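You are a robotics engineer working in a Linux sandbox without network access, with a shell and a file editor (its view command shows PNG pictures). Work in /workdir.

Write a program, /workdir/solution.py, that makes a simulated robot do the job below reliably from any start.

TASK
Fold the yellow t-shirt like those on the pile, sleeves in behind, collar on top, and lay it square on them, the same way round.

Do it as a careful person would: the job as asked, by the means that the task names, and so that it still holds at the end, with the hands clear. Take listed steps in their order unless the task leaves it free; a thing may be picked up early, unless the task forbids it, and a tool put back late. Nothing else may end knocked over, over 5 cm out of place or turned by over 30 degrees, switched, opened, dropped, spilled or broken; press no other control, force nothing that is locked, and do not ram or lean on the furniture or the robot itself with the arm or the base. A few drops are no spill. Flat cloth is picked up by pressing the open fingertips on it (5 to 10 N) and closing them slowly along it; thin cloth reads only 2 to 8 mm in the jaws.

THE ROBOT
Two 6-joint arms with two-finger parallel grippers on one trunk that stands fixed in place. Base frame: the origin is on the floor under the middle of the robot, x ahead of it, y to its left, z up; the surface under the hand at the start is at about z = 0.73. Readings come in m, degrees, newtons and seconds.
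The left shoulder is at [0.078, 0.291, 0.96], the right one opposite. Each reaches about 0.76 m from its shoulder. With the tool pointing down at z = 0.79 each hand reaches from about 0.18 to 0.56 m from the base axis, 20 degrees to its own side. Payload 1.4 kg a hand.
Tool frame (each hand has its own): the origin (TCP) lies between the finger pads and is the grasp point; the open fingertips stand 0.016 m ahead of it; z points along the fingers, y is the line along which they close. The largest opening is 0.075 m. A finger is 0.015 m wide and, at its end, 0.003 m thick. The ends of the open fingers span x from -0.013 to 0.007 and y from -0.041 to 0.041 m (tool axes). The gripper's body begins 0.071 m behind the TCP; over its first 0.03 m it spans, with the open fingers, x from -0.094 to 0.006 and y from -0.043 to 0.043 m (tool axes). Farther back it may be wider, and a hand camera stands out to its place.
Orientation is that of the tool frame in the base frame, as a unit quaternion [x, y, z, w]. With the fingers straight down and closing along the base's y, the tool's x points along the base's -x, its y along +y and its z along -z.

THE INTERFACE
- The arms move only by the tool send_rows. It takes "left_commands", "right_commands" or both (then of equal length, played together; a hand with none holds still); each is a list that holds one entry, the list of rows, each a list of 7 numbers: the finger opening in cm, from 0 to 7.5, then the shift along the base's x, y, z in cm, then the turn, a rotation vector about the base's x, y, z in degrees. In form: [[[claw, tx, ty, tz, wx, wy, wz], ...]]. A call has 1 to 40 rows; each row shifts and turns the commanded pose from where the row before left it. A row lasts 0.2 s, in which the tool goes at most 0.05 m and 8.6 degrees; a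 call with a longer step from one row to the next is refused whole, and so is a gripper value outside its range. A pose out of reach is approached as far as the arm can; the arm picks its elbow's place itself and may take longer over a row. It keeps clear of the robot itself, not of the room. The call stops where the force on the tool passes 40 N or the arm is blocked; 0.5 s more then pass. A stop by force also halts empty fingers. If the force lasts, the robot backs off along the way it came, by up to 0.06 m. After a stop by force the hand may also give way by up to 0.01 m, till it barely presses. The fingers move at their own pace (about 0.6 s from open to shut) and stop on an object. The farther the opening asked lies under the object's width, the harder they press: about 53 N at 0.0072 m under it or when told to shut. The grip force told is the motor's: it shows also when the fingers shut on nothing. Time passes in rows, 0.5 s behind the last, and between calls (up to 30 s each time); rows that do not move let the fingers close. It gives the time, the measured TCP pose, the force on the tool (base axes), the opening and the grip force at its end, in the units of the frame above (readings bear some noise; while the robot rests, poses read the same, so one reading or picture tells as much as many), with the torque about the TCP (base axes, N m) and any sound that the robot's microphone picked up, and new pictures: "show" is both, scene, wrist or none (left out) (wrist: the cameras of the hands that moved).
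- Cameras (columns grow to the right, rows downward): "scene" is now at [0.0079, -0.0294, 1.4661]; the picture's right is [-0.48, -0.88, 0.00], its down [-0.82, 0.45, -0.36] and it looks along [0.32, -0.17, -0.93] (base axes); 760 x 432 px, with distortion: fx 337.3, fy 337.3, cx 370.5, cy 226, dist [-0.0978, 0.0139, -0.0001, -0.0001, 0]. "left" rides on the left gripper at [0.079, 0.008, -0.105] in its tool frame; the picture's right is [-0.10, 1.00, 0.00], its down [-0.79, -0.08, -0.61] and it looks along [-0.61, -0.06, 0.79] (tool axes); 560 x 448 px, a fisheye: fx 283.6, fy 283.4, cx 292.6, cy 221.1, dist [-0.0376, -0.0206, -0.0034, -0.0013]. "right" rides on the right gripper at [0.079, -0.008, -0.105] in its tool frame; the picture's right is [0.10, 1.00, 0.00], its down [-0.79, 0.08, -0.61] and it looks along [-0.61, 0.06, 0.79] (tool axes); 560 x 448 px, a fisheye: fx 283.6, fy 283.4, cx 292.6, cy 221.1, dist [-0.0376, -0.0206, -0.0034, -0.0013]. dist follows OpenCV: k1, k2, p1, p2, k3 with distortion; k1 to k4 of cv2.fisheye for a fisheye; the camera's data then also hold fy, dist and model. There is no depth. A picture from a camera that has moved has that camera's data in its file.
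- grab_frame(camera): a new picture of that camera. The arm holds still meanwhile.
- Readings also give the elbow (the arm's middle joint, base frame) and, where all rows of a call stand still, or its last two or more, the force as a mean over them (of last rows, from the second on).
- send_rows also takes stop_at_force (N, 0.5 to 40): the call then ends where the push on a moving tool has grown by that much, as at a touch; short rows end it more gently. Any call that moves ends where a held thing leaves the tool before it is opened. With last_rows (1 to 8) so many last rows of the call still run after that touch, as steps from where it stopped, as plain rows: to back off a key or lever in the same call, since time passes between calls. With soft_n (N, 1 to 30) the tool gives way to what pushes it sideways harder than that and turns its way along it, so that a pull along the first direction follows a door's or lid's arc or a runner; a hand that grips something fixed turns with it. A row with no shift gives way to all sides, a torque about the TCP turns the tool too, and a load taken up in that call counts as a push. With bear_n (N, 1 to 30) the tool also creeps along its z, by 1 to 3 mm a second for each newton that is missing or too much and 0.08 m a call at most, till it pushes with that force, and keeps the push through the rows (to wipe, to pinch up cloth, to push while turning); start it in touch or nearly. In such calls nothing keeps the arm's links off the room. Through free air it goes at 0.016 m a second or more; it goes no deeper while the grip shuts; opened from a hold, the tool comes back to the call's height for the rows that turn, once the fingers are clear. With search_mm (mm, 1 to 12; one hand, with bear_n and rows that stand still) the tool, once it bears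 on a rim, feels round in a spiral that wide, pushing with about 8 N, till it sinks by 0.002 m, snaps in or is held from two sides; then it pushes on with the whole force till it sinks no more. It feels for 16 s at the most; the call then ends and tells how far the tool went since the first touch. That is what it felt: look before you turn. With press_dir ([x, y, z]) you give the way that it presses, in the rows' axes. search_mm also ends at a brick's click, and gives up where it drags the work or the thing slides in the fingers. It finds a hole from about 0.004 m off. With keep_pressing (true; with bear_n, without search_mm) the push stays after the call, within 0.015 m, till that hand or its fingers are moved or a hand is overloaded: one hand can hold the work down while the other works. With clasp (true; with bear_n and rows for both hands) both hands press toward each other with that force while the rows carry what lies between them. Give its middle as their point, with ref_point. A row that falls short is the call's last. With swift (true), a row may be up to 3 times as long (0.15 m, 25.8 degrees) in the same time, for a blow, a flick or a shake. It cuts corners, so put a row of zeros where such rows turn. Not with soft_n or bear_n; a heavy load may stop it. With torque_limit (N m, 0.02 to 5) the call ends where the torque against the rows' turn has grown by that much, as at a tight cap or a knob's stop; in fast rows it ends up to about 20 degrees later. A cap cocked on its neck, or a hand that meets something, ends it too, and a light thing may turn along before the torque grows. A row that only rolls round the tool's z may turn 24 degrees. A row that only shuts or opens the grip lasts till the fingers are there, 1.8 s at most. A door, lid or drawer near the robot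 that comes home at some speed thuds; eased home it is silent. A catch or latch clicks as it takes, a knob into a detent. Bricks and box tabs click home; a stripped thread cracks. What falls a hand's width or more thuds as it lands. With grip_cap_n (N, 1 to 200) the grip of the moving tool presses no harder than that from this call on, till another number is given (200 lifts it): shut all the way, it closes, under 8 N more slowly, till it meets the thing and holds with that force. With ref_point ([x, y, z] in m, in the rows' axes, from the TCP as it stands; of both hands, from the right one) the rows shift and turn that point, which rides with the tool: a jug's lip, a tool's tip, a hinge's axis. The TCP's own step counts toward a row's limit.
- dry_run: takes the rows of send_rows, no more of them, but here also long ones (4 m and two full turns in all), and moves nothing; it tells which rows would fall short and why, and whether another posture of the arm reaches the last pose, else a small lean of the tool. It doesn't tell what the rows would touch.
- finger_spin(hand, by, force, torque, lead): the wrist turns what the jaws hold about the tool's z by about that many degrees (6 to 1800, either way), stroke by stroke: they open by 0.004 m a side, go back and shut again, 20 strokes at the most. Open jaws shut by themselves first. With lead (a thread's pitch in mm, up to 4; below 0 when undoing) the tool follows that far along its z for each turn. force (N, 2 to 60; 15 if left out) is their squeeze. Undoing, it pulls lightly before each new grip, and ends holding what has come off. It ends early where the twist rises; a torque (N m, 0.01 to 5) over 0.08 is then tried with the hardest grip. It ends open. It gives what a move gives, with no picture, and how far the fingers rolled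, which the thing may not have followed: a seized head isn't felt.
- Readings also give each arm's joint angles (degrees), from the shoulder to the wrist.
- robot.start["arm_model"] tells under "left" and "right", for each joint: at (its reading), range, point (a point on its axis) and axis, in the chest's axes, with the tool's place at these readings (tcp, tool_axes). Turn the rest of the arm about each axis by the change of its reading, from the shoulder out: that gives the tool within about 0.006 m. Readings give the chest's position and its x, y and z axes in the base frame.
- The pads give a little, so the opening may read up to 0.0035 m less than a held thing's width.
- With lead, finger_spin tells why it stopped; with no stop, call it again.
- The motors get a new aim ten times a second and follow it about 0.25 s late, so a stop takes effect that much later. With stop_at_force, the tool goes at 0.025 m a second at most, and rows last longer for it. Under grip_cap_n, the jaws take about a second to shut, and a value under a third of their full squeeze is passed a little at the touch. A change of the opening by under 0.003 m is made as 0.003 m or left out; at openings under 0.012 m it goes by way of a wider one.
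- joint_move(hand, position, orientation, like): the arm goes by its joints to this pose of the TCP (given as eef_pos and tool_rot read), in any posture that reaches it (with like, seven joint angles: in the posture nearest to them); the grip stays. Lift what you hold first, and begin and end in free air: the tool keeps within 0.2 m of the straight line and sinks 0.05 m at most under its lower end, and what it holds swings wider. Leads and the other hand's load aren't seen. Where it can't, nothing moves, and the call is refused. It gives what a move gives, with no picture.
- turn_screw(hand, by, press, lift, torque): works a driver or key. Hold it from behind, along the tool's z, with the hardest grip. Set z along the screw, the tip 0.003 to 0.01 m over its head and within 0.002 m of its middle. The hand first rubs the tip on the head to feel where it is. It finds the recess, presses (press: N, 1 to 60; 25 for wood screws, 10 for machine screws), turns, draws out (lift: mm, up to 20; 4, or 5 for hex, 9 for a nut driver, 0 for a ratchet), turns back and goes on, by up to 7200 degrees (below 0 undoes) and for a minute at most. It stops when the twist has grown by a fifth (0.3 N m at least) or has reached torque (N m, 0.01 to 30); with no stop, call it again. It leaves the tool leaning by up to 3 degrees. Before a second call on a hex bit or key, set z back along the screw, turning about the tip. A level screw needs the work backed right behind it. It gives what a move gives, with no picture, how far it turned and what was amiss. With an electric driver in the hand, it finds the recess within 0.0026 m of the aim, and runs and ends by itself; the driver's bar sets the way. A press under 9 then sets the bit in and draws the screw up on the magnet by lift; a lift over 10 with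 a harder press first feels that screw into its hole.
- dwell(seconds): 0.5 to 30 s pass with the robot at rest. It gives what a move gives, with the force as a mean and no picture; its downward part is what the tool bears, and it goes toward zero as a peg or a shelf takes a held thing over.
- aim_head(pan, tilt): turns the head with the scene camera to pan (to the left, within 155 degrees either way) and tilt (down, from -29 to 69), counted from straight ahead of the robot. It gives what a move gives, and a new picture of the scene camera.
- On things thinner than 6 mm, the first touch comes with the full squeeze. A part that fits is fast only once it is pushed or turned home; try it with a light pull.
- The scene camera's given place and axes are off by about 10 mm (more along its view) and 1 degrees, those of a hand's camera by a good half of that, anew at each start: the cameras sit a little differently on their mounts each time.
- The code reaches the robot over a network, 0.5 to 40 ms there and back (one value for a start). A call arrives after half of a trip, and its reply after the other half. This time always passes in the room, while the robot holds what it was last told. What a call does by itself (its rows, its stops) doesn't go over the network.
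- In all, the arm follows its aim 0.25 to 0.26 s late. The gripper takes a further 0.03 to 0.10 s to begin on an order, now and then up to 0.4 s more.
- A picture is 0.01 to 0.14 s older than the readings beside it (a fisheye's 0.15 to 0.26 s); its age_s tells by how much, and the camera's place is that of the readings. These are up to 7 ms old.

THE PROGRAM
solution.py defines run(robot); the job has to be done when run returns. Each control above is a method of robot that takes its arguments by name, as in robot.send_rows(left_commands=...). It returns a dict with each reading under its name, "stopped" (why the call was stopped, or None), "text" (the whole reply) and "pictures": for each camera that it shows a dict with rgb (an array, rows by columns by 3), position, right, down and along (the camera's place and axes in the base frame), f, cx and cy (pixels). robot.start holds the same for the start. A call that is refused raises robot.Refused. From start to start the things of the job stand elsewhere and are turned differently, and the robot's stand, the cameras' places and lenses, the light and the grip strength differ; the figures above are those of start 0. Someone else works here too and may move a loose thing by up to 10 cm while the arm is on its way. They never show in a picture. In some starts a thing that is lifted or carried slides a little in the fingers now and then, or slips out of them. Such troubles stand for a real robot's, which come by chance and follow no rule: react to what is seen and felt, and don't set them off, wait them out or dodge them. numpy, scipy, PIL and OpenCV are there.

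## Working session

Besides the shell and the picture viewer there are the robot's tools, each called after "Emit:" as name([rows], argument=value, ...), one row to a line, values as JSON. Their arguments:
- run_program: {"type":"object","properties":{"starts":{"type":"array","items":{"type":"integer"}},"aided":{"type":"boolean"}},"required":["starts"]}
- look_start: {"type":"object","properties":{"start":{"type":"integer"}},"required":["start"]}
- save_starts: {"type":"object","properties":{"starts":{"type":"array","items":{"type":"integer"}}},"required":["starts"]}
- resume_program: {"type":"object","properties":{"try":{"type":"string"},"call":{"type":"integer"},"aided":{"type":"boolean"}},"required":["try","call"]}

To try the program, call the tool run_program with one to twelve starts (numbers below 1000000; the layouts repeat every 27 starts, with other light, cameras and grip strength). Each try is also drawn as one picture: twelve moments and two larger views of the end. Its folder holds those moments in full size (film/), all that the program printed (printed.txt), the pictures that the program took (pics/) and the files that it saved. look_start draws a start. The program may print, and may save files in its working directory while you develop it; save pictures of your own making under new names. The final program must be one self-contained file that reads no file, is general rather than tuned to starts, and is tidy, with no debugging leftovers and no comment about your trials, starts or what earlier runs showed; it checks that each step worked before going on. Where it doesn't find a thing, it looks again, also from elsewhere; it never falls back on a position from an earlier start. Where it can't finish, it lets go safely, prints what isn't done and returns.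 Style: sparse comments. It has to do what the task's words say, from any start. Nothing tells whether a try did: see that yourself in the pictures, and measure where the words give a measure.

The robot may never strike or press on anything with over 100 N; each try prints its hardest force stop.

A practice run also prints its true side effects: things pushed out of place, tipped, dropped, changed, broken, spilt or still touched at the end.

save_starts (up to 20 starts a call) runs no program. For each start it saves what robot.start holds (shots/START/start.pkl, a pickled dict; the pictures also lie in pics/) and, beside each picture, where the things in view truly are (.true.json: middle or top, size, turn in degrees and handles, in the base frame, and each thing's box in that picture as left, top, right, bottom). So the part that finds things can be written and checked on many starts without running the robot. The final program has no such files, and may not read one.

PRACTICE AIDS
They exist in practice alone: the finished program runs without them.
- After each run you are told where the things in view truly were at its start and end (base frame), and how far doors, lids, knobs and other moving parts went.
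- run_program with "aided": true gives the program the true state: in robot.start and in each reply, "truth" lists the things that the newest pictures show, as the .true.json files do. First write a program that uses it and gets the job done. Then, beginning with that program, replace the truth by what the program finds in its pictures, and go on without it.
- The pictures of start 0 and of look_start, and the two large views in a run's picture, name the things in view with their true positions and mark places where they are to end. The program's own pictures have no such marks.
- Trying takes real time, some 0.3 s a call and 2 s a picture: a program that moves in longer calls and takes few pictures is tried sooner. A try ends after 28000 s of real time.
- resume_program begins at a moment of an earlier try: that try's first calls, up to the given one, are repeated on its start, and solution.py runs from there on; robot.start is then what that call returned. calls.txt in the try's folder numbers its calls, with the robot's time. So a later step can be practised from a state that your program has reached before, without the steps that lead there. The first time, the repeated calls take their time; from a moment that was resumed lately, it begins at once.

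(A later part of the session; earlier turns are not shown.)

```bash
cd /workdir && ls src && grep -n "CREASES" src/*.py && cat src/[1-4]*.py | wc -l && cat fin.py && cat T048.txt
```

```text
1_head.py
2_kin.py
3_see.py
4_job.py
5_debug.py
src/4_job.py:6:CREASES = ((0.065, 0.081), (0.0695, 0.0855))  # first and second side: from the middle, at the shoulder and at the hem
src/4_job.py:206:        yaw, opening, wide = dict.fromkeys(SIDE, 0.0), {near: 4.6, far: 4.0}, CREASES[abs(folded)]
1122
import sys,glob,json,pickle,numpy as np,cv2,lib
from PIL import Image,ImageDraw
import solution as So
run=sys.argv[1]; rows=[l.split() for l in open(f'T{run}.txt') if l.strip()]
def cam(p):
    c=json.load(open(p[:-4]+'.json')); c={k:np.array(v) if isinstance(v,list) else v for k,v in c.items()}; c['rgb']=np.array(Image.open(p).convert('RGB')); return c
def norm(a):
    a=a.astype(float); return np.clip((a/np.percentile(a,98))**0.9*235,0,255).astype('u1')
n=300; w=0.15; W=Image.new('RGB',(6*n,4*n))
def top(c,F,z):
    g=(np.arange(n)+0.5)/n*2*w-w; U,V=np.meshgrid(-g,-g,indexing='ij'); P=F.origin+U[...,None]*F.e+V[...,None]*F.n; P[...,2]=z
    px=So.project(c,P).astype('f4'); return cv2.remap(np.ascontiguousarray(c['rgb']),px[...,0],px[...,1],cv2.INTER_CUBIC)
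for i,r in enumerate(rows):
    s=r[0]; x=np.array(r[1:],float); F=So.Frame(x[4:6],x[6]+90); H=So.Frame(x[10:12],x[12]+90); Lo=So.Frame(x[7:9],x[9]+90)
    c,nk=F.local(x[0:2])*1000,F.local(x[2:4])*1000
    print(s,'centre %4.0f %4.0f  neck %4.0f %4.0f  axis %4.0f deg | vs lower %4.0f %4.0f | pile moved %3.0f mm %3.0f deg'%(*c,*nk,np.degrees(np.arctan2(nk[1]-c[1],nk[0]-c[0])),*(Lo.local(x[0:2])*1000),F.distance(H)*1000,F.heading-H.heading))
    P=sorted(glob.glob(f'runs/{run}_start{s}/pics/*_scene.png'))
    class R: start=pickle.load(open('shots/0/start.pkl','rb'))
    j=So.Job(R); j.scene=cam(P[2]); j.survey()
    # picture after the half fold: first with a short garment
    half=None
    for p in P[3:]:
        j.scene=cam(p)
        try:
            if j.half_is_under(0): half=p; break
        except Exception: pass
    if half:
        c2=cam(half); c2['position']=c2['position']+j.eye
        W.paste(Image.fromarray(norm(top(c2,j.mark.moved(0.005),0.742))),(i%3*2*n,i//3*n))
    c2=cam(P[-1]); c2['position']=c2['position']+j.eye
    # set the picture on the true frame by the pile's print at the start
    j.scene=cam(P[2]); j.survey(); off=j.room.pile.origin-H.origin
    im=Image.fromarray(norm(top(c2,So.Frame(F.origin+off,F.heading),0.785))); D=ImageDraw.Draw(im); k=n/(2*w)
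    for m,col in ((0,'red'),(0.025,'blue')): D.rectangle([n/2-(0.09+m)*k,n/2-(0.1+m)*k,n/2+(0.09+m)*k,n/2+(0.1+m)*k],outline=col)
    D.text((3,3),s,fill='red'); W.paste(im,(i%3*2*n+n,i//3*n))
W.save('v/a.png')
300 0.368 0.34 0.469 0.351 0.376 0.347 -85 0.37 0.352 -88 0.376 0.347 -85
301 0.344 0.287 0.44 0.303 0.351 0.29 -82 0.344 0.297 -85 0.351 0.29 -82
302 0.349 0.291 0.45 0.265 0.356 0.284 -103 0.349 0.289 -106 0.356 0.284 -103
303 0.407 0.448 0.51 0.449 0.415 0.437 -89 0.41 0.438 -90 0.408 0.45 -84
304 0.503 0.313 0.602 0.283 0.512 0.316 -104 0.505 0.323 -107 0.512 0.317 -104
305 0.388 0.348 0.491 0.381 0.399 0.359 -70 0.392 0.364 -73 0.388 0.383 -67
306 0.531 0.218 0.628 0.264 0.535 0.221 -84 0.529 0.227 -86 0.529 0.25 -74
307 0.385 0.391 0.485 0.357 0.389 0.378 -103 0.381 0.382 -106 0.394 0.407 -96
308 0.41 0.309 0.505 0.332 0.422 0.313 -75 0.415 0.32 -77 0.422 0.313 -75
309 0.397 0.477 0.493 0.462 0.405 0.477 -105 0.397 0.479 -107 0.414 0.509 -110
310 0.37 0.411 0.45 0.339 0.376 0.407 -123 0.367 0.418 -126 0.394 0.434 -121
311 0.379 0.394 0.469 0.365 0.381 0.391 -115 0.373 0.397 -118 0.381 0.391 -115
```

```bash
cd /workdir && cat src/1*.py src/2*.py | grep -v "# DEBUG"
```

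```text
"""Folds the flat t-shirt (sides under, then the lower half under) and lays it on the pile."""
import cv2
import numpy as np
from scipy.ndimage import binary_fill_holes, map_coordinates
from scipy.optimize import least_squares
from scipy.spatial.transform import Rotation as Rot

A = np.array
UP = A([0, 0, 1.0])
SIDE = {'left': 1, 'right': -1}
TABLE = 0.73
PILE_HEIGHT = 0.041
TIP = A([0.004, 0, 0.016])
ONE_PLY, TWO_PLIES, ALL_PLIES, BOTH_HALVES = 0.002, 0.0029, 0.0055, 0.0063


class Unfinished(Exception):
    """The job cannot go on."""


class Again(Unfinished):
    """A step has to begin anew."""


class Unseen(Again):
    """A thing has to be looked for from elsewhere."""


def unit(a):
    return A([np.cos(np.radians(a)), np.sin(np.radians(a)), 0])


def heading_of(d):
    return np.degrees(np.arctan2(d[1], d[0]))


def dot(a, b):
    return (a * b).sum(-1, keepdims=True)


def other(hand):
    return 'left' if hand == 'right' else 'right'


def turn(angles):
    """(yaw, tilt, lean): tilt points the fingers ahead along yaw, lean to the left of it."""
    a = np.asarray(angles, float)
    return Rot.from_euler('ZXY', a[..., [0, 2, 1]] * [1, 1, -1] + [0, 0, 180], degrees=True)


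def angles_of(R):
    e = (R * turn((0, 0, 0)).inv()).as_euler('ZXY', degrees=True)
    return A([e[0], -e[2], e[1]])


class Frame:
    """A place and heading on the table: u runs toward the collar, v to the left of that."""

    def __init__(self, origin, heading):
        self.origin, self.heading = A([*origin[:2], TABLE]), heading
        self.e, self.n = unit(heading), unit(heading + 90)

    def at(self, u, v=0.0, z=0.0):
        return self.origin + self.e * u + self.n * v + UP * z

    def local(self, P):
        return (P[..., :2] - self.origin[:2]) @ A([self.e[:2], self.n[:2]]).T

    def moved(self, u, v=0.0, angle=0.0):
        return Frame(self.at(u, v), self.heading + angle)

    def swung(self, v, angle):
        """The frame after moving sideways along an arc."""
        return self.moved(0, 0, angle / 2).moved(0, v, angle / 2)

    def toward(self, goal, share):
        return Frame(self.origin + (goal.origin - self.origin) * share, self.heading + (goal.heading - self.heading) * share)

    def distance(self, frame):
        return np.linalg.norm(self.origin - frame.origin)


# ---------------------------------------------------------------- the arms' shape and reach

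SHELL = A([[x, y, z, 0.004] for x in (-0.092, 0.004) for y in (-0.052, 0.052) for z in (-0.073, -0.101)]
          + [[0.079 + a, b, -0.105 + c, 0.004] for a in (-0.015, 0.015) for b in (-0.015, 0.015) for c in (-0.015, 0.015)]
          + [[-0.06, 0, -0.045, 0.006], [-0.03, 0, -0.02, 0.006], [-0.044, 0, -0.125, 0.033]])
HAND_BALLS = A([[-0.06, -0.025, -0.09, 0.022], [-0.06, 0.025, -0.09, 0.022], [-0.02, -0.02, -0.084, 0.022],
                [-0.02, 0.02, -0.084, 0.022], [-0.047, 0, -0.135, 0.027], [0.079, 0, -0.11, 0.018],
                [0.04, 0, -0.118, 0.008], [-0.02, 0, -0.035, 0.02], [0, 0, 0, 0.015]])
WRIST_BALLS = A([[0.005, 0.009, 0.031], [0.07, 0.021, 0.032], [0.074, -0.009, 0.03], [0.012, 0.078, 0.037],
                 [0.009, 0.056, 0.045]])
FORE_BALLS = A([[0.008, 0, 0.044], [0.049, 0, 0.03], [0.09, 0.02, 0.033], [0.13, 0.035, 0.038], [0.17, 0.04, 0.04],
                [0.21, 0.04, 0.04], [0.252, 0, 0.05]])
RADII = np.r_[HAND_BALLS[:, 3], WRIST_BALLS[:, 2], FORE_BALLS[:, 2], 0.07, 0.05, 0.045, 0.045]
UPPER, FORE, WRIST = 0.264, 0.2521, 0.0739
STIFFNESS = A([80, 85, 100, 18, 20, 30])


def chain(hand, tip, M):
    """Joint places, joint axes and joint overshoots of an arm, for tool axes M (n, 3, 3)."""
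    base = A([0.06, 0.3 * SIDE[hand], 0.96])
    wrist = tip - M @ (TIP + [0.044, 0, 0.1675])
    er = (wrist - base) * [1, 1, 0]
    er /= np.sqrt(dot(er, er))
    z = M[..., 2]
    pitch = np.arctan2(dot(z, er), z[:, 2:]) % (2 * np.pi)
    fore = wrist - WRIST * (np.sin(pitch) * er + np.cos(pitch) * UP)
    r, h = dot(fore - base, er) - 0.02, fore[:, 2:] - base[2]
    span = np.hypot(r, h)
    bend = np.arccos(np.clip((span ** 2 - UPPER ** 2 - FORE ** 2) / (2 * UPPER * FORE), -1, 1))
    q2 = np.arctan2(r, h) - np.arctan2(FORE * np.sin(bend), UPPER + FORE * np.cos(bend))
    q4 = np.degrees(pitch - q2 - bend) - 13.74
    out = np.sin(pitch) * UP - np.cos(pitch) * er
    q6 = np.degrees(np.arctan2(dot(M[..., 1], out), -dot(M[..., 0], out)))
    shoulder = base + 0.02 * er
    elbow = shoulder + UPPER * (np.sin(q2) * er + np.cos(q2) * UP)
    across = np.cross(UP, er)
    places = np.stack([base + 0 * er, shoulder, elbow, fore, wrist, wrist], 1)
    axes = np.stack([UP + 0 * er, across, across, across, out, z], 1)
    return places, axes, np.hstack([span - 0.497, 0.15 - span, 0.002 * (abs(q4) - 82), 0.002 * (abs(q6) - 112)])


def pressing(hand, tip, R, force):
    """The pose to ask of the soft joints so that the tip stays in its pose and presses down with this force."""
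    if not force:
        return tip, R
    places, axes, _ = chain(hand, tip, R.as_matrix()[None])
    bends = -force * np.cross(axes[0], tip - places[0])[:, 2] / STIFFNESS
    for place, axis, bend in list(zip(places[0], axes[0], bends))[::-1]:
        spin = Rot.from_rotvec(axis * bend)
        tip, R = place + spin.apply(tip - place), spin * R
    return tip, R


def arm_balls(hand, tip, M):
    places, axes, joints = chain(hand, tip, M)
    shoulder, elbow, fore, wrist = (places[:, i, None] for i in range(1, 5))
    along = (elbow - fore) / FORE
    balls = [tip + (HAND_BALLS[:, :3] - TIP) @ M.transpose(0, 2, 1),
             wrist + WRIST_BALLS[:, :1] * axes[:, 4, None] + WRIST_BALLS[:, 1:2] * (fore - wrist) / WRIST,
             fore + FORE_BALLS[:, :1] * along + FORE_BALLS[:, 1:2] * np.cross(axes[:, 2, None], along),
             shoulder + (elbow - shoulder) * A([[0], [0.25], [0.5], [0.75]])]
    return np.hstack(balls), joints


def outside(*gaps):
    g = np.stack(gaps)
    return np.sqrt((np.maximum(g, 0) ** 2).sum(0)) + np.minimum(g.max(0), 0)


class Stop:
    """A point of a path: fingertip places on the map, tool angles and opening (cm) by hand."""

    def __init__(self, tips, angles=None, claw=None, press=0.0, step=0.04, rows=1):
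        self.tips, self.angles, self.press, self.step, self.rows = tips, angles or {}, press, step, rows
        self.claw = claw if isinstance(claw, dict) else {} if claw is None else dict.fromkeys(tips, claw)


class Room:
    """What the arms have to keep clear of: table, walls, sill, stand, pile and each other."""

    def __init__(self, drift, wall, pile):
        self.drift, self.wall, self.pile, self.pile_height = drift, wall, pile, PILE_HEIGHT
        self.side = max(0.58, pile.origin[1] + 0.25)

    def strain(self, tips, angles):
        """Overshoots (m) of reach and clearance for angles (n, hands, 3)."""
        over, arms = [], []
        for i, (hand, tip) in enumerate(tips.items()):
            M = turn(angles[:, i]).as_matrix()
            tip = tip - self.drift[hand]
            balls, joints = arm_balls(hand, tip, M)
            arms.append(balls)
            P = np.hstack([tip + (SHELL[:, :3] - TIP) @ M.transpose(0, 2, 1), balls[:, 9:15]])
            x, y, z = np.moveaxis(P, -1, 0)
            stand = np.minimum(outside(x - 0.165, z - 0.865, 0.79 - z),
                               outside(np.hypot(x - 0.06, abs(y) - 0.3) - 0.068, z - 1.02))
            P = P + self.drift[hand]
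            x, y, z = np.moveaxis(P, -1, 0)
            u, v = np.moveaxis(abs(self.pile.local(P)), -1, 0)
            gaps = [np.where(np.arange(P.shape[1]) < 16, z - TABLE, 1), self.wall - x, self.side - y, stand,
                    outside(self.wall - 0.062 - x, abs(z - 0.915) - 0.02) - 0.014,
                    outside(u - 0.105, v - 0.095, z - TABLE - self.pile_height)]
            over += [joints, 0.012 - (np.stack(gaps, 1) - np.r_[SHELL[:, 3], RADII[9:15] + 0.003]).min(2)]
        if len(arms) == 2:
            apart = np.linalg.norm(arms[0][:, :, None] - arms[1][:, None], axis=3) - RADII[:, None] - RADII
            over.append(0.036 - apart.min((1, 2))[:, None])
        return np.hstack(over)

    def postures(self, stop, stiff=(1.5, 1, 1), guess=None):
        """The angles nearest to the stop's that are in reach and clear, their overshoot and their cost."""
        hands = list(stop.tips)
        wish = A([stop.angles[h] for h in hands], float).ravel()
        weight = A([stiff[h] if isinstance(stiff, dict) else stiff for h in hands]).ravel()

        def cost(X):
            over = self.strain(stop.tips, X.reshape(len(X), -1, 3))
            return np.hstack([(X - wish) * weight, 8000 * np.maximum(over, 0)])

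        def slope(x):
            c = cost(np.vstack([x, x + 0.05 * np.eye(len(x))]))
            return (c[1:] - c[0]).T / 0.05

        first = A([{**stop.angles, **(guess or {})}[h] for h in hands], float).ravel()
        best = None
        for k in ([0, 0, 0], [0, 20, 0], [0, -12, 0], [25, 10, 0], [-25, 10, 0]):
            fit = least_squares(lambda x: cost(x[None])[0], first + np.tile(k, len(hands)), slope,
                                max_nfev=25, xtol=1e-3, ftol=1e-3)
            if best is None or fit.cost < best.cost:
                best = fit
            if best.fun[len(wish):].max() < 12:
                break
        return dict(zip(hands, best.x.reshape(-1, 3))), best.fun[len(wish):].max() / 8000, best.cost

    def route(self, stops, stiff=(1.5, 1, 1), guess=None):
        for stop in stops:
            stop.angles = guess = self.postures(stop, stiff, guess)[0]
        return stops


class Arms:
    """Plays paths as rows. Drift and skew are a hand's true place (on the map) and lean, less their readings."""

    def __init__(self, robot):
        self.robot, self.last = robot, robot.start
        self.aim = {h: self.read(h) for h in SIDE}
        self.asked = dict(self.aim)
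        self.claw = {h: min(7.5, 100 * self.gap(h)) for h in SIDE}
        self.drift = {h: np.zeros(3) for h in SIDE}
        self.skew, self.lack = dict.fromkeys(SIDE, 0.0), dict.fromkeys(SIDE, 0.0)

    def read(self, hand):
        R = Rot.from_quat(self.last[hand + '_tool_rot'])
        return A(self.last[hand + '_eef_pos']) + R.apply(TIP), R

    def gap(self, hand):
        return self.last[hand + '_finger_gap']

    def thickness(self, hand):
        """Cloth reads thinner once the full squeeze has set in."""
        return self.gap(hand) + 0.0008 * (self.last[hand + '_finger_force'] > 25)

    def holds(self, hand, least=ONE_PLY):
        return least < self.thickness(hand) < 0.02

    def tip(self, hand):
        return self.aim[hand][0] + self.drift[hand]

    def angles(self):
        return {h: angles_of(self.aim[h][1]) + [0, 0, self.skew[h]] for h in SIDE}

    def rows(self, stops):
        rows = {h: [] for h in SIDE if any(h in stop.tips for stop in stops)}
        for stop in stops:
            before, claws = dict(self.asked), dict(self.claw)
            for h, tip in stop.tips.items():
                R = turn(np.subtract(stop.angles[h], (0, 0, self.skew[h]))) if h in stop.angles else self.aim[h][1]
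                self.aim[h] = tip - self.drift[h], R
                self.lack[h] *= stop.press > 0
                self.asked[h] = pressing(h, *self.aim[h], stop.press + self.lack[h])
            self.claw.update(stop.claw)
            shifts = {h: self.asked[h][0] - before[h][0] for h in rows}
            spins = {h: (self.asked[h][1] * before[h][1].inv()).as_rotvec(degrees=True) for h in rows}
            n = int(np.ceil(max(stop.rows, *(np.linalg.norm(shifts[h]) / stop.step for h in rows),
                                *(np.linalg.norm(spins[h]) / 8 for h in rows))))
            f = np.arange(n + 1)[:, None] / n
            for h in rows:
                tcp = shifts[h] * f - (Rot.from_rotvec(spins[h] * f, degrees=True) * before[h][1]).apply(TIP)
                claw = np.clip(claws[h] + (self.claw[h] - claws[h]) * f[1:], 0, 7.5)
                rows[h] += np.hstack([claw, 100 * np.diff(tcp, axis=0), np.tile(spins[h] / n, (n, 1))]).tolist()
        return rows

    def go(self, stops, show=None):
        """True if the whole path was played."""
        rows = self.rows(stops)
        count = len(next(iter(rows.values())))
        for i in range(0, count, 40):
            extra = {'show': show} if show and i + 40 >= count else {}
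            self.last = self.robot.send_rows(**{h + '_commands': [r[i:i + 40]] for h, r in rows.items()}, **extra)
            if self.last['stopped'] or 'out of reach' in self.last['text']:
                for h in rows:
                    self.aim[h] = self.asked[h] = self.read(h)
                return False
        return True

    def must(self, stops, show=None):
        if not self.go(stops, show):
            if self.last['stopped'] or max(np.linalg.norm(self.tip(h) - p) for h, p in stops[-1].tips.items()) > 0.014:
                raise Again('an arm is held up on its way')

    def feel(self, hands, force):
        """Takes the table's height from hands that press on it, and the force that they lack."""
        for hand in hands:
            tip, R = self.aim[hand]
            high, give = self.read(hand)[0][2] - tip[2], tip[2] - pressing(hand, tip, R, 1)[0][2]
            self.drift[hand] = self.drift[hand] - UP * high
            self.lack[hand] = np.clip(force - self.last[hand + '_wrist_force'][2] + high / give, -1.5, 3)
```

```bash
cd /workdir && cat src/4*.py | grep -v "# DEBUG" | head -330
```

```text
# ---------------------------------------------------------------- the job

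LOOKOUTS = [(0, 69, 0.33), (14, 69, 0.42), (-10, 64, 0.42)]  # head pan, head tilt, hands' distance from the middle
UPRIGHT, CARRYING, PUSHING = (1.5, 1, 30), (4, 3, 0.5), (6, 3, 2)  # how firmly yaw, tilt and lean are kept
PINCH_FORCE, SWEEP_FORCE, STROKE_FORCE = 8, 4, 2.5
CREASES = ((0.065, 0.081), (0.0695, 0.0855))  # first and second side: from the middle, at the shoulder and at the hem
HALF_FOLD = 0.182  # from the hem
CARRY_GRIP = 0.11  # from the half fold
LAYING = ((-0.037, 0.11), (-0.017, 0.068), (0.005, 0.042), (0.003, 0.022))  # along and above the pile
STROKE = {'left': 0.013, 'right': 0.008}
PILE_HALF = A([0.1, 0.09])
NEAR_HOME = 0.034
STRETCHED = A([-0.008, -0.005, 0])  # the right arm falls short when it reaches across


class Job:
    def __init__(self, robot):
        self.robot, self.arms = robot, Arms(robot)
        self.eye, self.lens = np.zeros(3), {h: np.zeros(3) for h in SIDE}
        self.room = self.scene = self.mark = self.home = self.upright_skew = None
        self.lookout = self.failures = 0
        self.todo = ['folding one side under', 'folding the other side under', 'folding the lower half under',
                     'laying the shirt square on the pile']

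    # ---- looking

    def aim_head(self):
        pan, tilt, _ = LOOKOUTS[self.lookout]
        self.robot.aim_head(pan=pan, tilt=tilt)

    def look(self):
        """Parks the hands out of the way and takes a scene picture."""
        arms, wide = self.arms, LOOKOUTS[self.lookout][2]
        park = Stop({h: A([0.36, wide * s, 1.08]) for h, s in SIDE.items()}, dict.fromkeys(SIDE, (0, 50, 0)))
        if not arms.go([park], 'scene'):
            arms.go([Stop({h: arms.tip(h) + [-0.02, 0.03 * s, 0.02] for h, s in SIDE.items()}), park])
            arms.last = self.robot.grab_frame(camera='scene')
        self.scene = arms.last['pictures']['scene']
        arms.skew = dict.fromkeys(SIDE, 0.0)

    def view(self, height):
        return View(dict(self.scene, position=self.scene['position'] + self.eye), height)

    def survey(self):
        """Finds the shirt, the pile and the wall; the shirt's size sets the scene camera's distance right."""
        self.eye = np.zeros(3)
        view = self.view(0.003)
        fits = [(*view.flat_shirt(mark), mark) for mark in view.prints()]
        if len(fits) < 2 or max(f[1] for f in fits) < 0.6:
            raise Unseen('the flat shirt and the pile are not both seen')
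        shirt, _, scale, self.mark = max(fits, key=lambda f: f[1])
        self.eye = (self.scene['position'] - shirt.at(PRINT)) * (1 / scale - 1)
        view = self.view(0.003)
        shirt = view.flat_shirt(self.find(view))[0]
        pile = self.find_pile(~morph(drawn(shirt), cv2.MORPH_DILATE, 25))[0]
        self.room = Room(self.arms.drift, view.wall(shirt), pile)

    def find(self, view):
        """The print of the shirt being folded."""
        marks = view.prints()
        if self.room and marks:
            nearest = min(marks, key=self.room.pile.distance)
            if len(marks) > 1 or nearest.distance(self.room.pile) < 0.08:
                marks.remove(nearest)
        mark = min(marks, key=self.mark.distance, default=None)
        if mark is None or mark.distance(self.mark) > 0.3:
            raise Unseen("the shirt's print is not seen")
        self.mark = mark
        return mark

    def find_pile(self, where=True):
        """The pile's frame (origin in its middle), its print and its layers."""
        self.find(self.view(0.01))
        view = self.view(PILE_HEIGHT - 0.002)
        mark = max(view.prints(), key=self.mark.distance, default=self.mark)
        if mark.distance(self.mark) < 0.12:
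            raise Unseen('the pile is not seen')
        mask = view.garment(mark) & where & (np.linalg.norm(mark.local(GRID), axis=2) < 0.16)
        frame = view.straightened(mark, mask, -0.035, 0.075)
        far = np.percentile(frame.local(GRID[mask])[:, 0], 99.7)
        return frame.moved(far - 0.085, 0.002), mark, view.print_layers(0.002) + [Layer(0, mask, view.height, 0.012)]

    def cloth(self, height):
        """The places (u, v) that the shirt covers, seen from its print."""
        view = self.view(height)
        mark = self.find(view)
        return mark.local(GRID[view.garment(mark)]).T

    def picture(self, hand):
        cam = self.arms.last['pictures'].get(hand) or self.robot.grab_frame(camera=hand)['pictures'][hand]
        return cam, *self.arms.read(hand), self.arms.gap(hand)

    def correct(self, hands, layers, most=0.04):
        """Sets the hands' drift from their cameras, which also shows whether the cloth is still where it was seen."""
        for hand in hands:
            cam, tip, R, gap = self.picture(hand)
            cam = dict(cam, position=cam['position'] + R.apply(self.lens[hand]))
            drift, skew, share = locate(cam, tip, R, gap, layers, self.arms.drift[hand], most / 3)
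            if share > 0.55 and np.linalg.norm(drift - self.arms.drift[hand]) < (0.085 if self.failures else most):
                trust = np.interp(share, [0.65, 0.9], [0, 0.9])
                self.arms.drift[hand] = drift * [1, 1, trust] + (tip - self.arms.aim[hand][0]) * [0.6, 0.6, 0]
                self.arms.skew[hand] = skew * trust
            elif self.failures < 2:
                raise Again('the cloth is not where it was seen')

    @staticmethod
    def flat_layers(view, shirt, folded):
        def open_side(P):
            return shirt.local(P)[:, 1] * folded < 0.02

        return [Layer(0, drawn(shirt), 0.004, 0.002, open_side)] + view.print_layers(0.003)

    def calibrate(self):
        """Holds the fingers over plain cloth, to see where they are for their cameras and on the map."""
        view = self.view(0.003)
        shirt = view.flat_shirt(self.find(view))[0]
        angles, todo = dict.fromkeys(SIDE, (shirt.heading, 0, 0)), list(SIDE)
        for v, z, claw in ((0.095, 0.06, 5.0), (0.085, 0.04, 4.0)):
            over = Stop({h: shirt.at(0.075, v * s, z) for h, s in SIDE.items()}, angles, claw)
            self.arms.go(self.room.route([over]), 'wrist')
            for hand in list(todo):
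                shift = lens_shift(*self.picture(hand))
                if shift is not None:
                    self.lens[hand] = shift
                    todo.remove(hand)
            if not todo:
                break
        self.correct(SIDE, self.flat_layers(view, shirt, 0), 0.06)
        self.upright_skew = dict(self.arms.skew)

    # ---- gripping

    def pinch(self, tips, angles, opening, wanted=TWO_PLIES):
        """Presses the open fingers on the cloth and closes them slowly along it."""
        todo = list(tips)
        for left, press in ((2, PINCH_FORCE), (1, PINCH_FORCE + 2), (0, PINCH_FORCE + 4)):
            touch = {h: tips[h] + UP * 0.004 for h in todo}
            self.arms.must([Stop(touch, angles, rows=2), Stop(touch, press=press, rows=2)])
            self.arms.feel(todo, press)
            path = [Stop(touch, press=press)]
            for i, claw in enumerate(np.arange(opening - 0.45, 1.2, -0.45)):
                path.append(Stop(touch, claw=claw, press=press + 0.3 * (i % 2 == 0)))
            self.arms.must(path + [Stop(touch, claw=0, press=press + 0.6)])
            todo = [h for h in todo if not self.arms.holds(h, wanted if left else ONE_PLY)]
            if not todo:
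                return
            touch, wider = {h: touch[h] for h in todo}, min(7.5, opening + 1.2)
            above = {h: p + UP * 0.012 for h, p in touch.items()}
            self.arms.must([Stop(touch, claw=opening, press=2, rows=3), Stop(above, claw=wider, rows=2)])
            opening = wider
        raise Again('the fingers do not take the cloth')

    def lift(self, path, show=None):
        """Plays a path with cloth in both hands; where one has lost it, the other puts it back."""
        start = Stop({h: self.arms.tip(h) + UP * 0.01 for h in SIDE}, self.arms.angles(), step=0.02)
        if not (self.arms.go(path, show) and all(self.arms.holds(h) for h in SIDE)):
            self.arms.go([start])
            raise Again('the shirt slipped from the fingers')

    def let_go(self, way=0.0):
        """Opens the fingers, draws them back along themselves, then up and apart."""
        arms, angles = self.arms, self.arms.angles()
        tips = {h: arms.tip(h) + way for h in SIDE}
        opening = Stop({h: tips[h] + UP * 0.002 for h in SIDE}, claw={h: max(3.0, arms.claw[h]) for h in SIDE}, rows=3)
        drawn_out = {h: tips[h] - arms.aim[h][1].apply([0, 0, 0.035]) for h in SIDE}
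        clear = {h: A([min(p[0], self.room.wall - 0.14), p[1] + 0.1 * SIDE[h], p[2] + 0.06]) for h, p in drawn_out.items()}
        easy = {h: a * [1, 1, 0.3] for h, a in angles.items()}
        arms.go([opening] + self.room.route([Stop(drawn_out, angles, rows=2), Stop(clear, easy)], guess=angles))

    # ---- the sides

    def span(self, shirt, side, near):
        """Where along a crease to grip, and how far back the hands must go to pass the sill on their way up."""
        x, slope = shirt.at(0, side * 0.08)[0], shirt.e[0]
        room = (self.room.wall - 0.112 - x) / slope
        far = np.clip(room, np.clip(room + 0.022, 0.3, 0.33), 0.35)
        back = max(0, far - room)
        return {'near': np.clip((0.236 + self.arms.drift[near][0] - x) / slope + back, 0.028, 0.07), 'far': far}, back

    def first_side(self, shirt):
        """The side to begin with, and where that fold should leave the shirt for the other side's."""
        middle = shirt.at(0.19)
        side = 1 if middle[1] < 0 else -1
        y = side * max(side * middle[1] + 0.02, 0)
        if side > 0:
            y = max(middle[1] + 0.02, min(y, self.room.pile.origin[1] - 0.29))
        shift = abs(y - middle[1])
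        slack = np.degrees((shift - 0.015) / 0.17)
        x = np.clip(middle[0], min(0.4, self.room.wall - 0.262), self.room.wall - 0.262)
        x = min(x, middle[0] + 0.25 * shift)
        return side, Frame((x, y), shirt.heading - np.clip(shirt.heading, -slack, slack)).moved(-0.19)

    def fold_side(self, folded):
        """Lifts the shirt along a crease till the side hangs free, and lays it down again over that side."""
        arms, room, view = self.arms, self.room, self.view(0.003)
        shirt = view.flat_shirt(self.find(view), folded)[0]
        top, drag = (0.148, 0.015) if folded else (0.158, 0.025)
        side, goal = (-folded, shirt.moved(0, -folded * drag)) if folded else self.first_side(shirt)
        near = 'left' if side > 0 else 'right'
        far = other(near)
        span, back = self.span(shirt, side, near)
        goal = goal.moved(-back if folded else -self.span(goal, side, near)[1])
        yaw, opening, wide = dict.fromkeys(SIDE, 0.0), {near: 4.6, far: 4.0}, CREASES[abs(folded)]

        def crease(frame, v=0.0, z=0.0, taut=0.002, **options):
            tips = {far: frame.at(span['far'] + taut, side * (wide[0] + v) - 0.0025, z),
                    near: frame.at(span['near'] - taut, side * (wide[1] + v) - 0.0025, z)}
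            angles = {far: (frame.heading + yaw[far], 32, 0), near: (frame.heading + yaw[near], -8, -side * 40)}
            return Stop(tips, angles, **options)

        both = room.postures(crease(goal, 0, 0.04, 0), {near: (2, 1, 1), far: (4, 1, 6)})[0]
        yaw = {h: both[h][0] - goal.heading for h in SIDE}
        stiff = {near: (8, 1, 1), far: (8, 1, 6)}
        stop = crease(shirt, taut=0)
        tips, upright = stop.tips, {h: (*a[:2], 0) for h, a in stop.angles.items()}
        hover = tips[far] + [-0.03, 0.02 * SIDE[far], 0.05]
        aside = hover + [0.01, 0.13 * SIDE[far], 0.04]
        held = tips[near] + UP * 0.018
        layers = self.flat_layers(view, shirt, folded)

        # The hand at the hem grips first and leans away, to make room for the other arm.
        arms.must(room.route([Stop({near: tips[near] + UP * 0.03, far: aside}, upright, opening)], (3, 1, 3)), 'wrist')
        self.correct([near], layers[:1])
        angles = room.postures(Stop({near: tips[near]}, upright), (8, 1, 30))[0]
        arms.must([Stop({near: held}, angles)])
        self.pinch({near: tips[near]}, angles, opening[near])
        angles = room.postures(Stop({near: held, far: tips[far]}, stop.angles), {**stiff, far: (8, 1, 30)})[0]
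        arms.must([Stop({near: held}, {near: angles[near] * [1, 1, 0.5]}, rows=2),
                   Stop({near: held, far: (aside + hover) / 2}, angles),
                   *room.route([Stop({near: held, far: hover}, angles, step=0.03)], stiff)], 'wrist')
        self.correct([far], layers, 0.06)
        angles = room.postures(Stop({near: held, far: tips[far]}, angles), {**stiff, far: (8, 1, 30)})[0]
        arms.must([Stop({near: held, far: tips[far] + UP * 0.018}, angles)])
        self.pinch({far: tips[far]}, angles, opening[far])

        start, peak = crease(shirt.moved(-back)), crease(goal, -top - drag, top)
        rise = [Stop({h: p + (peak.tips[h] - p) * [f ** 1.3, f ** 1.3, f] for h, p in start.tips.items()},
                     peak.angles, step=0.025, rows=3 if f < 0.3 else 1) for f in (0.16, 0.45, 0.7, 1)]
        arc = ((0.012 - top, top - 0.004), (0.035 - top, top - 0.022), (-0.075, 0.085), (-0.035, 0.045), (-0.008, 0.022))
        fall = [crease(goal, v - drag, z, step=0.017) for v, z in arc] + [crease(goal, 0, 0.015, step=0.017)]
        room.route(rise + fall, stiff, arms.angles())
        self.lift(rise)
        arms.go(fall)
        self.let_go(goal.n * side * 0.008)
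        self.look()
        return side

    def side_is_under(self, side):
        u, v = self.cloth(0.006)
        return np.sum((v * side > 0.125) & (v * side < 0.2)) * RES ** 2 < 0.004

    # ---- the lower half

    def fold_half(self):
        """Lifts the middle of the strip and lays the chest over the lower half."""
        arms, room, view = self.arms, self.room, self.view(0.008)
        mark = self.find(view)
        mask = view.garment(mark)
        strip = view.straightened(mark, mask, -0.22, 0.07).moved(HALF_FOLD - PRINT)
        edges = dict(zip(SIDE, np.median(view.sides(strip, mask, [-0.015, 0, 0.015]), 0)))

        def stop(u, z, apart=0.0, step=0.02, **options):
            tips = {h: strip.at(u + s * 0.0012, edges[h] + s * (apart - 0.022), z) for h, s in SIDE.items()}
            return Stop(tips, {h: (strip.heading - 90 * s, 28, 0) for h, s in SIDE.items()}, step=step, **options)

        tips, angles, opening = stop(0, 0).tips, room.postures(stop(0, 0), UPRIGHT)[0], 6.8
        approach = room.route([stop(0, 0.1, 0.07, 0.04, claw=opening)], guess=angles)
        arms.must(approach + [Stop(stop(0, 0.035).tips, angles)], 'wrist')
        self.correct(SIDE, view.print_layers(0.003) + [Layer(0, mask, view.height, 0.004)])
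        self.pinch(tips, angles, opening, ALL_PLIES)

        x, top = [p[0] for p in tips.values()], 0.15
        ahead = min(0.15, room.wall - 0.11 - max(x))
        behind = min(0.13, min(x) - max(d[0] for d in arms.drift.values()) - 0.225)
        bend = min(ahead - 0.04, HALF_FOLD + 0.014 - behind)
        rise = [stop(0, 0.03, rows=3), stop(0.3 * ahead, 0.65 * top), stop(0.7 * ahead, 0.93 * top), stop(ahead, top)]
        fall = [stop(u, z, step=0.018) for u, z in ((bend, top - 0.003), ((bend - behind) / 2, 0.57 * top), (-behind, 0.02))]
        room.route(rise + fall, guess=angles)
        self.lift(rise)
        arms.go(fall)
        self.let_go(-strip.e * 0.008)
        self.look()

    def half_is_under(self, _):
        u, v = self.cloth(0.015)
        return np.ptp(u[abs(v) < 0.07]) < 0.27

    # ---- the pile

    @staticmethod
    def carrying(frame, u, z, half, tilt, lean=35, **options):
        tips = {h: frame.at(u, s * half, z) for h, s in SIDE.items()}
        return Stop(tips, {h: (frame.heading, tilt[h], -s * lean) for h, s in SIDE.items()}, **options)

    def laying(self, pile, half, tilt):
        return [self.carrying(pile, u, PILE_HEIGHT + z, half, tilt, step=0.015) for u, z in LAYING]

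    def effort(self, pile):
        """How awkward it is for both hands to stand over a pile here, the tilts that they need, and the right hand's lean."""
        room, path = Room(self.arms.drift, self.room.wall, pile), self.laying(pile, 0.049, dict.fromkeys(SIDE, 12))
        high, low = (room.postures(stop, (3, 1.2, 0.7)) for stop in (path[1], path[-1]))
        return max(high[2], low[2]), {h: min(a[1], 28) for h, a in low[0].items()}, low[0]['right'][2]

    def pushing(self, pile, side, gap, z, **options):
        """The left hand's open fingers beside a pile, and what that posture costs."""
        tip = pile.at(0, side * (PILE_HALF[1] + gap), z)
        stop = Stop({'left': tip}, {'left': (pile.heading + 90 * side, -12, 0)}, **options)
        stop.angles, _, cost = Room(self.arms.drift, self.room.wall, pile).postures(stop, PUSHING)
        stop.claw = {'left': np.interp(abs(stop.angles['left'][2]), [7, 12, 20], [7.5, 5, 3.5])}
        return stop, cost

    def shortfall(self, pile, bother=0):
        """How far the pile has to come to the right, and to turn, for the right hand to reach over it."""
        packet, turned = self.cloth(0.015)[1].max(), pile.heading - (self.home or pile).heading
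        best = self.effort(pile)[0] - bother - (250 if self.home else 150), 0, 0
        for d in np.arange(0.03, 0.2, 0.015):
            for angle in np.arange(0, min(350 * d, 27 + turned), 5):
                place, cost = pile.swung(-d, -angle), 2400 * d + 4 * angle + 200 * (d > NEAR_HOME)
                gap = min(self.mark.local(place.at(u, -PILE_HALF[1]))[1] for u in (-PILE_HALF[0], 0.03)) - packet
                if cost < best[0] and gap > 0.035 and place.distance(Frame((0.06, -0.3), 0)) < 0.82:
                    best = min(best, (cost + self.effort(place)[0] + 0.2 * self.pushing(place, 1, 0, 0.01)[1], d, angle))
        return (-best[1], -best[2]) if best[1] else None

    def push_pile(self, shift, angle, layers=None):
        """Slides the pile sideways by its foot, with both fingertips of the left hand."""
        arms, pile, side = self.arms, self.room.pile, -np.sign(shift)

        def stop(share, gap, z, **options):
            return self.pushing(pile.swung(shift * share, angle * share), side, gap, z, **options)[0]
```

```bash
cd /workdir && cat src/4*.py | grep -v "# DEBUG" | tail -n +331
```

```text
        arms.must([stop(0, 0.045, 0.15), stop(0, 0.04, 0.06)], layers and 'wrist')
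        if layers:
            self.correct(['left'], layers)
        self.home = self.home or pile
        low = 0.011 - np.clip(arms.read('left')[0][2] - arms.aim['left'][0][2], -0.012, 0.006)
        for z in (low, low + 0.007):
            path = [stop(0, 0.03, z, step=0.02)] + [stop(share, -0.005, z, step=0.012) for share in (0, 0.33, 0.66, 1)]
            if arms.go(path + [stop(1, 0.025, 0.02, step=0.02), stop(1, 0.04, 0.15)]):
                break
            arms.go([stop(0, 0.04, 0.06)])
        self.room.pile = pile.swung(shift, angle)
        self.look()

    def bring_pile(self):
        """Brings the pile within both hands' reach and sets their drift there; gives its print."""
        arms, room = self.arms, self.room
        arms.drift['right'] = arms.drift['right'] + STRETCHED
        for left in (3, 2, 1, 0):
            room.pile, mark, layers = self.find_pile()
            push = self.shortfall(room.pile) if left else None
            if not push:
                tilt = self.effort(room.pile)[1]
                high, low = ([self.carrying(room.pile, u, PILE_HEIGHT + z, half, tilt, claw=1.5)]
                             for u, z, half in ((-0.03, 0.15, 0.07), (0, 0.06, 0.052)))
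                arms.go(room.route(high + low, CARRYING), 'wrist')
                self.correct(SIDE, layers)
                arms.skew = dict.fromkeys(SIDE, 0.0)
                arms.go(room.route(high, CARRYING))
                push = self.shortfall(room.pile, 100) if left else None
                if not push:
                    return mark
                self.look()
            self.push_pile(*push, layers)

    def gather(self, packet, half, tilt, layers):
        """One finger comes down inside each side edge; the other sweeps in along the mat, under all layers."""
        arms, lean = self.arms, dict.fromkeys(SIDE, 0)
        inner = dict.fromkeys(SIDE, np.clip(0.044, half - 0.058, half - 0.04))

        def stop(hands, share=1.0, press=0.0, z=0.0, out=0.0, **options):
            tips, angles, claw = {}, {}, {}
            for h in hands:
                gap = np.interp(share, [0, 1], [0.016, min(0.075, half - inner[h] + 0.016)]) if share >= 0 else 0.01
                slant = np.interp(gap, [0.015, 0.056], [20, 11.5]) + lean[h]
                across, up, _ = unit(slant) * gap / 2
                lead = np.interp(share, [0, 0.35, 0.85, 1], [0.0036, 0.012, 0.012, 0])
                tips[h] = packet.at(0, SIDE[h] * (inner[h] + out + across - lead), 0.003 + z + up)
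                angles[h], claw[h] = (packet.heading, tilt[h], -slant * SIDE[h]), 100 * gap * (share >= 0)
            return Stop(tips, angles, claw, press, **options)

        arms.must(self.room.route([stop(SIDE, z=0.12, out=0.05)]) + [stop(SIDE, z=0.045, out=0.01)], 'wrist')
        self.correct(SIDE, layers)
        arms.skew = {h: (arms.skew[h] + self.upright_skew[h]) / 2 for h in SIDE}
        todo, press = list(SIDE), SWEEP_FORCE
        for left in (2, 1, 0):
            arms.must([stop(todo, z=0.03), stop(todo, rows=3), stop(todo, press=2, rows=2)])
            arms.feel(todo, 2)
            arms.must([stop(todo, press=press, rows=2)])
            arms.feel(todo, press)
            # The last stretch is shut in one go, from rest, so that the fingers squeeze fully.
            swept = arms.go([stop(todo, share, press) for share in np.linspace(1, 0.18, 10)])
            swept = swept and arms.go([stop(todo, share, press) for share in (0.09, 0, -1)])
            if swept:
                todo = [h for h in todo if not arms.holds(h, BOTH_HALVES if left else ONE_PLY)]
                if not todo:
                    return inner
            arms.go([stop(todo, 0.5, z=0.006, rows=3), stop(todo, z=0.02, out=0.004, rows=2), stop(todo, z=0.045)])
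            press += 1 if swept else -1
            for h in todo:
                inner[h] -= 0.011 * swept
                lean[h] -= 2 if swept else 4
            if swept and len(todo) == 1:
                held = other(todo[0])
                arms.go([Stop({held: arms.tip(held) + UP * 0.002}, {held: (packet.heading, tilt[held], -30 * SIDE[held])})])
        raise Again('the fingers do not take the folded shirt')

    def take_packet(self, tilt):
        """Lifts the folded shirt by both sides; gives the frame between the grips, half their distance and the tilts."""
        view, low = self.view(0.02), self.view(0.012)
        mark = self.find(view)
        mask = low.garment(mark)
        packet = low.straightened(mark, mask, -0.045, 0.06)
        u, v = packet.local(GRID[mask]).T
        packet = packet.moved((u[abs(v) < 0.06].min() + u.max()) / 2 - 0.1 + CARRY_GRIP)
        edges = low.sides(packet, mask, np.arange(-0.01, np.ptp(u) / 2 - 0.044, 0.005)) * [1, -1]
        steps = (np.maximum.accumulate(edges) - edges).max(0)
        peep = np.where(steps > 0.009, steps, 0) @ [1, -1]
        left, right = np.median(edges[:5], 0) * [1, -1]
        packet, half = packet.moved(0, (left + right) / 2), (left - right) / 2
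        over = self.carrying(packet, 0, 0.05, half, tilt, 12)
        tilt = {h: a[1] for h, a in self.room.postures(over, (30, 1, 30))[0].items()}
        inner = self.gather(packet, half, tilt, view.print_layers(0.003) + [Layer(0, mask, low.height, 0.006)])
        packet, half = packet.moved(0, (inner['left'] - inner['right']) / 2), sum(inner.values()) / 2 + 0.004
        back = min(-0.03, self.room.wall - 0.17 - packet.origin[0])
        rise = [self.carrying(packet, back * 0.3, 0.04, half, tilt, 30, rows=3),
                self.carrying(packet, back * 0.7, 0.1, half, tilt, step=0.025),
                self.carrying(packet, back, 0.17, half, tilt, step=0.025)]
        self.lift(self.room.route(rise, CARRYING), 'scene')
        return packet, back, half, tilt, peep

    def stack(self):
        """Sees where the hands are over the pile, then carries the folded shirt there and lays it down."""
        arms, room = self.arms, self.room
        on_mat = dict(arms.drift)
        try:
            mark = self.bring_pile()
            on_pile, (_, tilt, lean) = dict(arms.drift), self.effort(room.pile)
        finally:
            arms.drift.update(on_mat)
        packet, back, half, tilt, peep = self.take_packet(tilt)

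        # A right hand that leans, or rolls as it reaches across, sets the cloth down a little aside.
        rolled = np.clip((on_pile['right'] - arms.drift['right'] - STRETCHED) @ room.pile.n, -0.018, 0.018)
        aside = 0.55 * rolled - 0.00035 * max(lean - 42, 0) - 0.00013 * room.pile.heading
        pile = room.pile.moved(0, aside - 0.025 * room.pile.distance(self.home or room.pile), -0.06 * room.pile.heading)
        self.scene = arms.last['pictures']['scene']
        now = min(self.view(PILE_HEIGHT - 0.002).prints(), key=mark.distance, default=mark)
        if 0.015 < now.distance(mark) < 0.12:
            arms.go(room.route([self.carrying(packet, 0, 0.016, half, tilt, step=0.02)], CARRYING))
            raise Again('the pile has been moved')

        path = []
        for share in (0.33, 0.66, 1):
            frame = packet.moved(back).toward(pile.moved(LAYING[0][0]), share)
            path.append(self.carrying(frame, 0, 0.17, half, tilt, step=0.025))
            path[-1].tips = {h: p + (1 - share) * (on_pile[h] - arms.drift[h]) for h, p in path[-1].tips.items()}
        arms.drift.update(on_pile)
        arms.skew = dict.fromkeys(SIDE, 0.0)
        path += self.laying(pile, half + 0.007, tilt)
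        room.route(path, CARRYING, arms.angles())
        for _ in range(2):
            if arms.go(path):
                break
            path = path[-2:]
        angles = arms.angles()
        tips = {h: arms.tip(h) + UP * np.clip(2 * (arms.read(h)[0] - arms.aim[h][0])[2] - 0.006, 0, 0.02) for h in SIDE}

        def apart(v, z, **options):
            """The lower fingers keep their height as they open."""
            return Stop({h: tips[h] + pile.n * s * v + UP * (z + 0.012 * abs(unit(angles[h][2])[1])) for h, s in SIDE.items()},
                        angles, **options)

        away = room.route([apart(0.045, 0.002, rows=3), apart(0.06, 0.05), apart(0.06, 0.11)], guess=angles)
        arms.go([apart(0.012, 0, claw=3.0, rows=3)] + away)
        self.smooth(pile, tilt, np.clip(0.7 * peep, -0.018, 0.018))
        room.pile_height = 2 * PILE_HEIGHT
        self.look()

    def smooth(self, pile, tilt, shift):
        """Strokes the top layer outward from the middle, and by this shift over a hem that peeps out."""
        def stop(share, z, **options):
            frame = pile.moved(0.015, shift * (min(share, 1) - 0.5))
            point = self.carrying(frame, 0, PILE_HEIGHT + z, 0.045, tilt, claw=0, **options)
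            point.tips = {h: p + pile.n * SIDE[h] * STROKE[h] * share for h, p in point.tips.items()}
            return point

        path = [stop(3, 0.13), stop(0, 0.055), stop(0, 0.012, step=0.015), stop(0, 0.012, press=STROKE_FORCE, rows=2),
                stop(1, 0.012, press=STROKE_FORCE, step=0.005), stop(1, 0.045, step=0.012), stop(5, 0.13)]
        self.arms.go(self.room.route(path, CARRYING))

    def top_print(self):
        top = min(self.view(self.room.pile_height - 0.01).prints(), key=self.room.pile.distance, default=None)
        if top is None or top.distance(self.room.pile) > 0.15:
            raise Unseen('no print is seen on the pile')
        return top

    def check_stack(self):
        pile, top = self.room.pile, self.top_print()
        if any(mark.distance(pile) > 0.13 for mark in self.view(0.02).prints()):
            raise Unfinished('the shirt lies beside the pile')
        if top.distance(pile.moved(-0.008)) > 0.03 or abs(top.heading - pile.heading) > 25:
            raise Unfinished('the shirt does not lie square on the pile')

    def return_pile(self):
        """Slides the pile back along the arc that leads to its old place."""
        for _ in range(3):
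            pile, home = self.room.pile, self.home
            if pile.distance(home) < NEAR_HOME:
                return
            shift, turned = pile.local(home.origin)[1] - 0.005, home.heading - pile.heading
            angle = np.clip(2 * (heading_of(pile.local(home.origin)) - 90), turned - 12, turned + 12)
            if shift < 0.015:
                break
            before = self.top_print()
            self.push_pile(shift, np.clip(angle, -250 * shift, 250 * shift))
            after = self.top_print()
            self.room.pile = Frame(pile.origin + after.origin - before.origin, pile.heading + after.heading - before.heading)
        if self.room.pile.distance(self.home) > 0.05:
            raise Unfinished('the pile is not back in its place')

    # ---- the whole

    def attempt(self, step, *args, check=None):
        """Where a step fails or finds things otherwise than seen, it lets go, looks again and begins anew."""
        for failures in range(4):
            self.failures = failures
            try:
                result = step(*args)
                if check and not self.attempt(check, result):
                    raise Again('a fold did not take')
                return result
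            except Again as why:
                if failures == 3:
                    raise Unfinished(why)
                if isinstance(why, Unseen):
                    self.lookout = (self.lookout + 1) % len(LOOKOUTS)
                    self.aim_head()
                self.retreat()

    def retreat(self):
        if self.room and min(self.arms.tip(h)[2] for h in SIDE) < TABLE + 0.15:
            self.let_go()
        self.look()

    def work(self):
        self.aim_head()
        self.look()
        self.attempt(self.survey)
        self.attempt(self.calibrate)
        side = 0
        for _ in range(2):
            side = self.attempt(self.fold_side, side, check=self.side_is_under)
            self.todo.pop(0)
        self.attempt(self.fold_half, check=self.half_is_under)
        self.todo.pop(0)
        self.attempt(self.stack)
        self.attempt(self.check_stack)
        self.todo.pop(0)

    def tidy(self):
        self.todo = ['sliding the pile back to its place']
        if self.home:
            self.attempt(self.return_pile)


def run(robot):
    job = Job(robot)
    for part in (job.work, job.tidy):
        try:
            part()
        except (Unfinished, robot.Refused, ValueError) as why:
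            print(f"Not done: {', '.join(job.todo)} ({why})")
            job.retreat()
```

```bash
cd /workdir && sed -i 's/CREASES = ((0.065, 0.081), (0.0695, 0.0855))/CREASES = ((0.0675, 0.079), (0.072, 0.0835))/' src/4_job.py && python3 build.py final && grep -n "CREASES =" solution.py && grep -nE "DEBUG|note\(|truth|open\(|pickle" solution.py; python3 -c "import solution" && cp solution.py final_050.py && rm -rf src_050 && cp -r src src_050 && wc -l solution.py
```

```text
534:CREASES = ((0.0675, 0.079), (0.072, 0.0835))  # first and second side: from the middle, at the shoulder and at the hem
1101 solution.py
```

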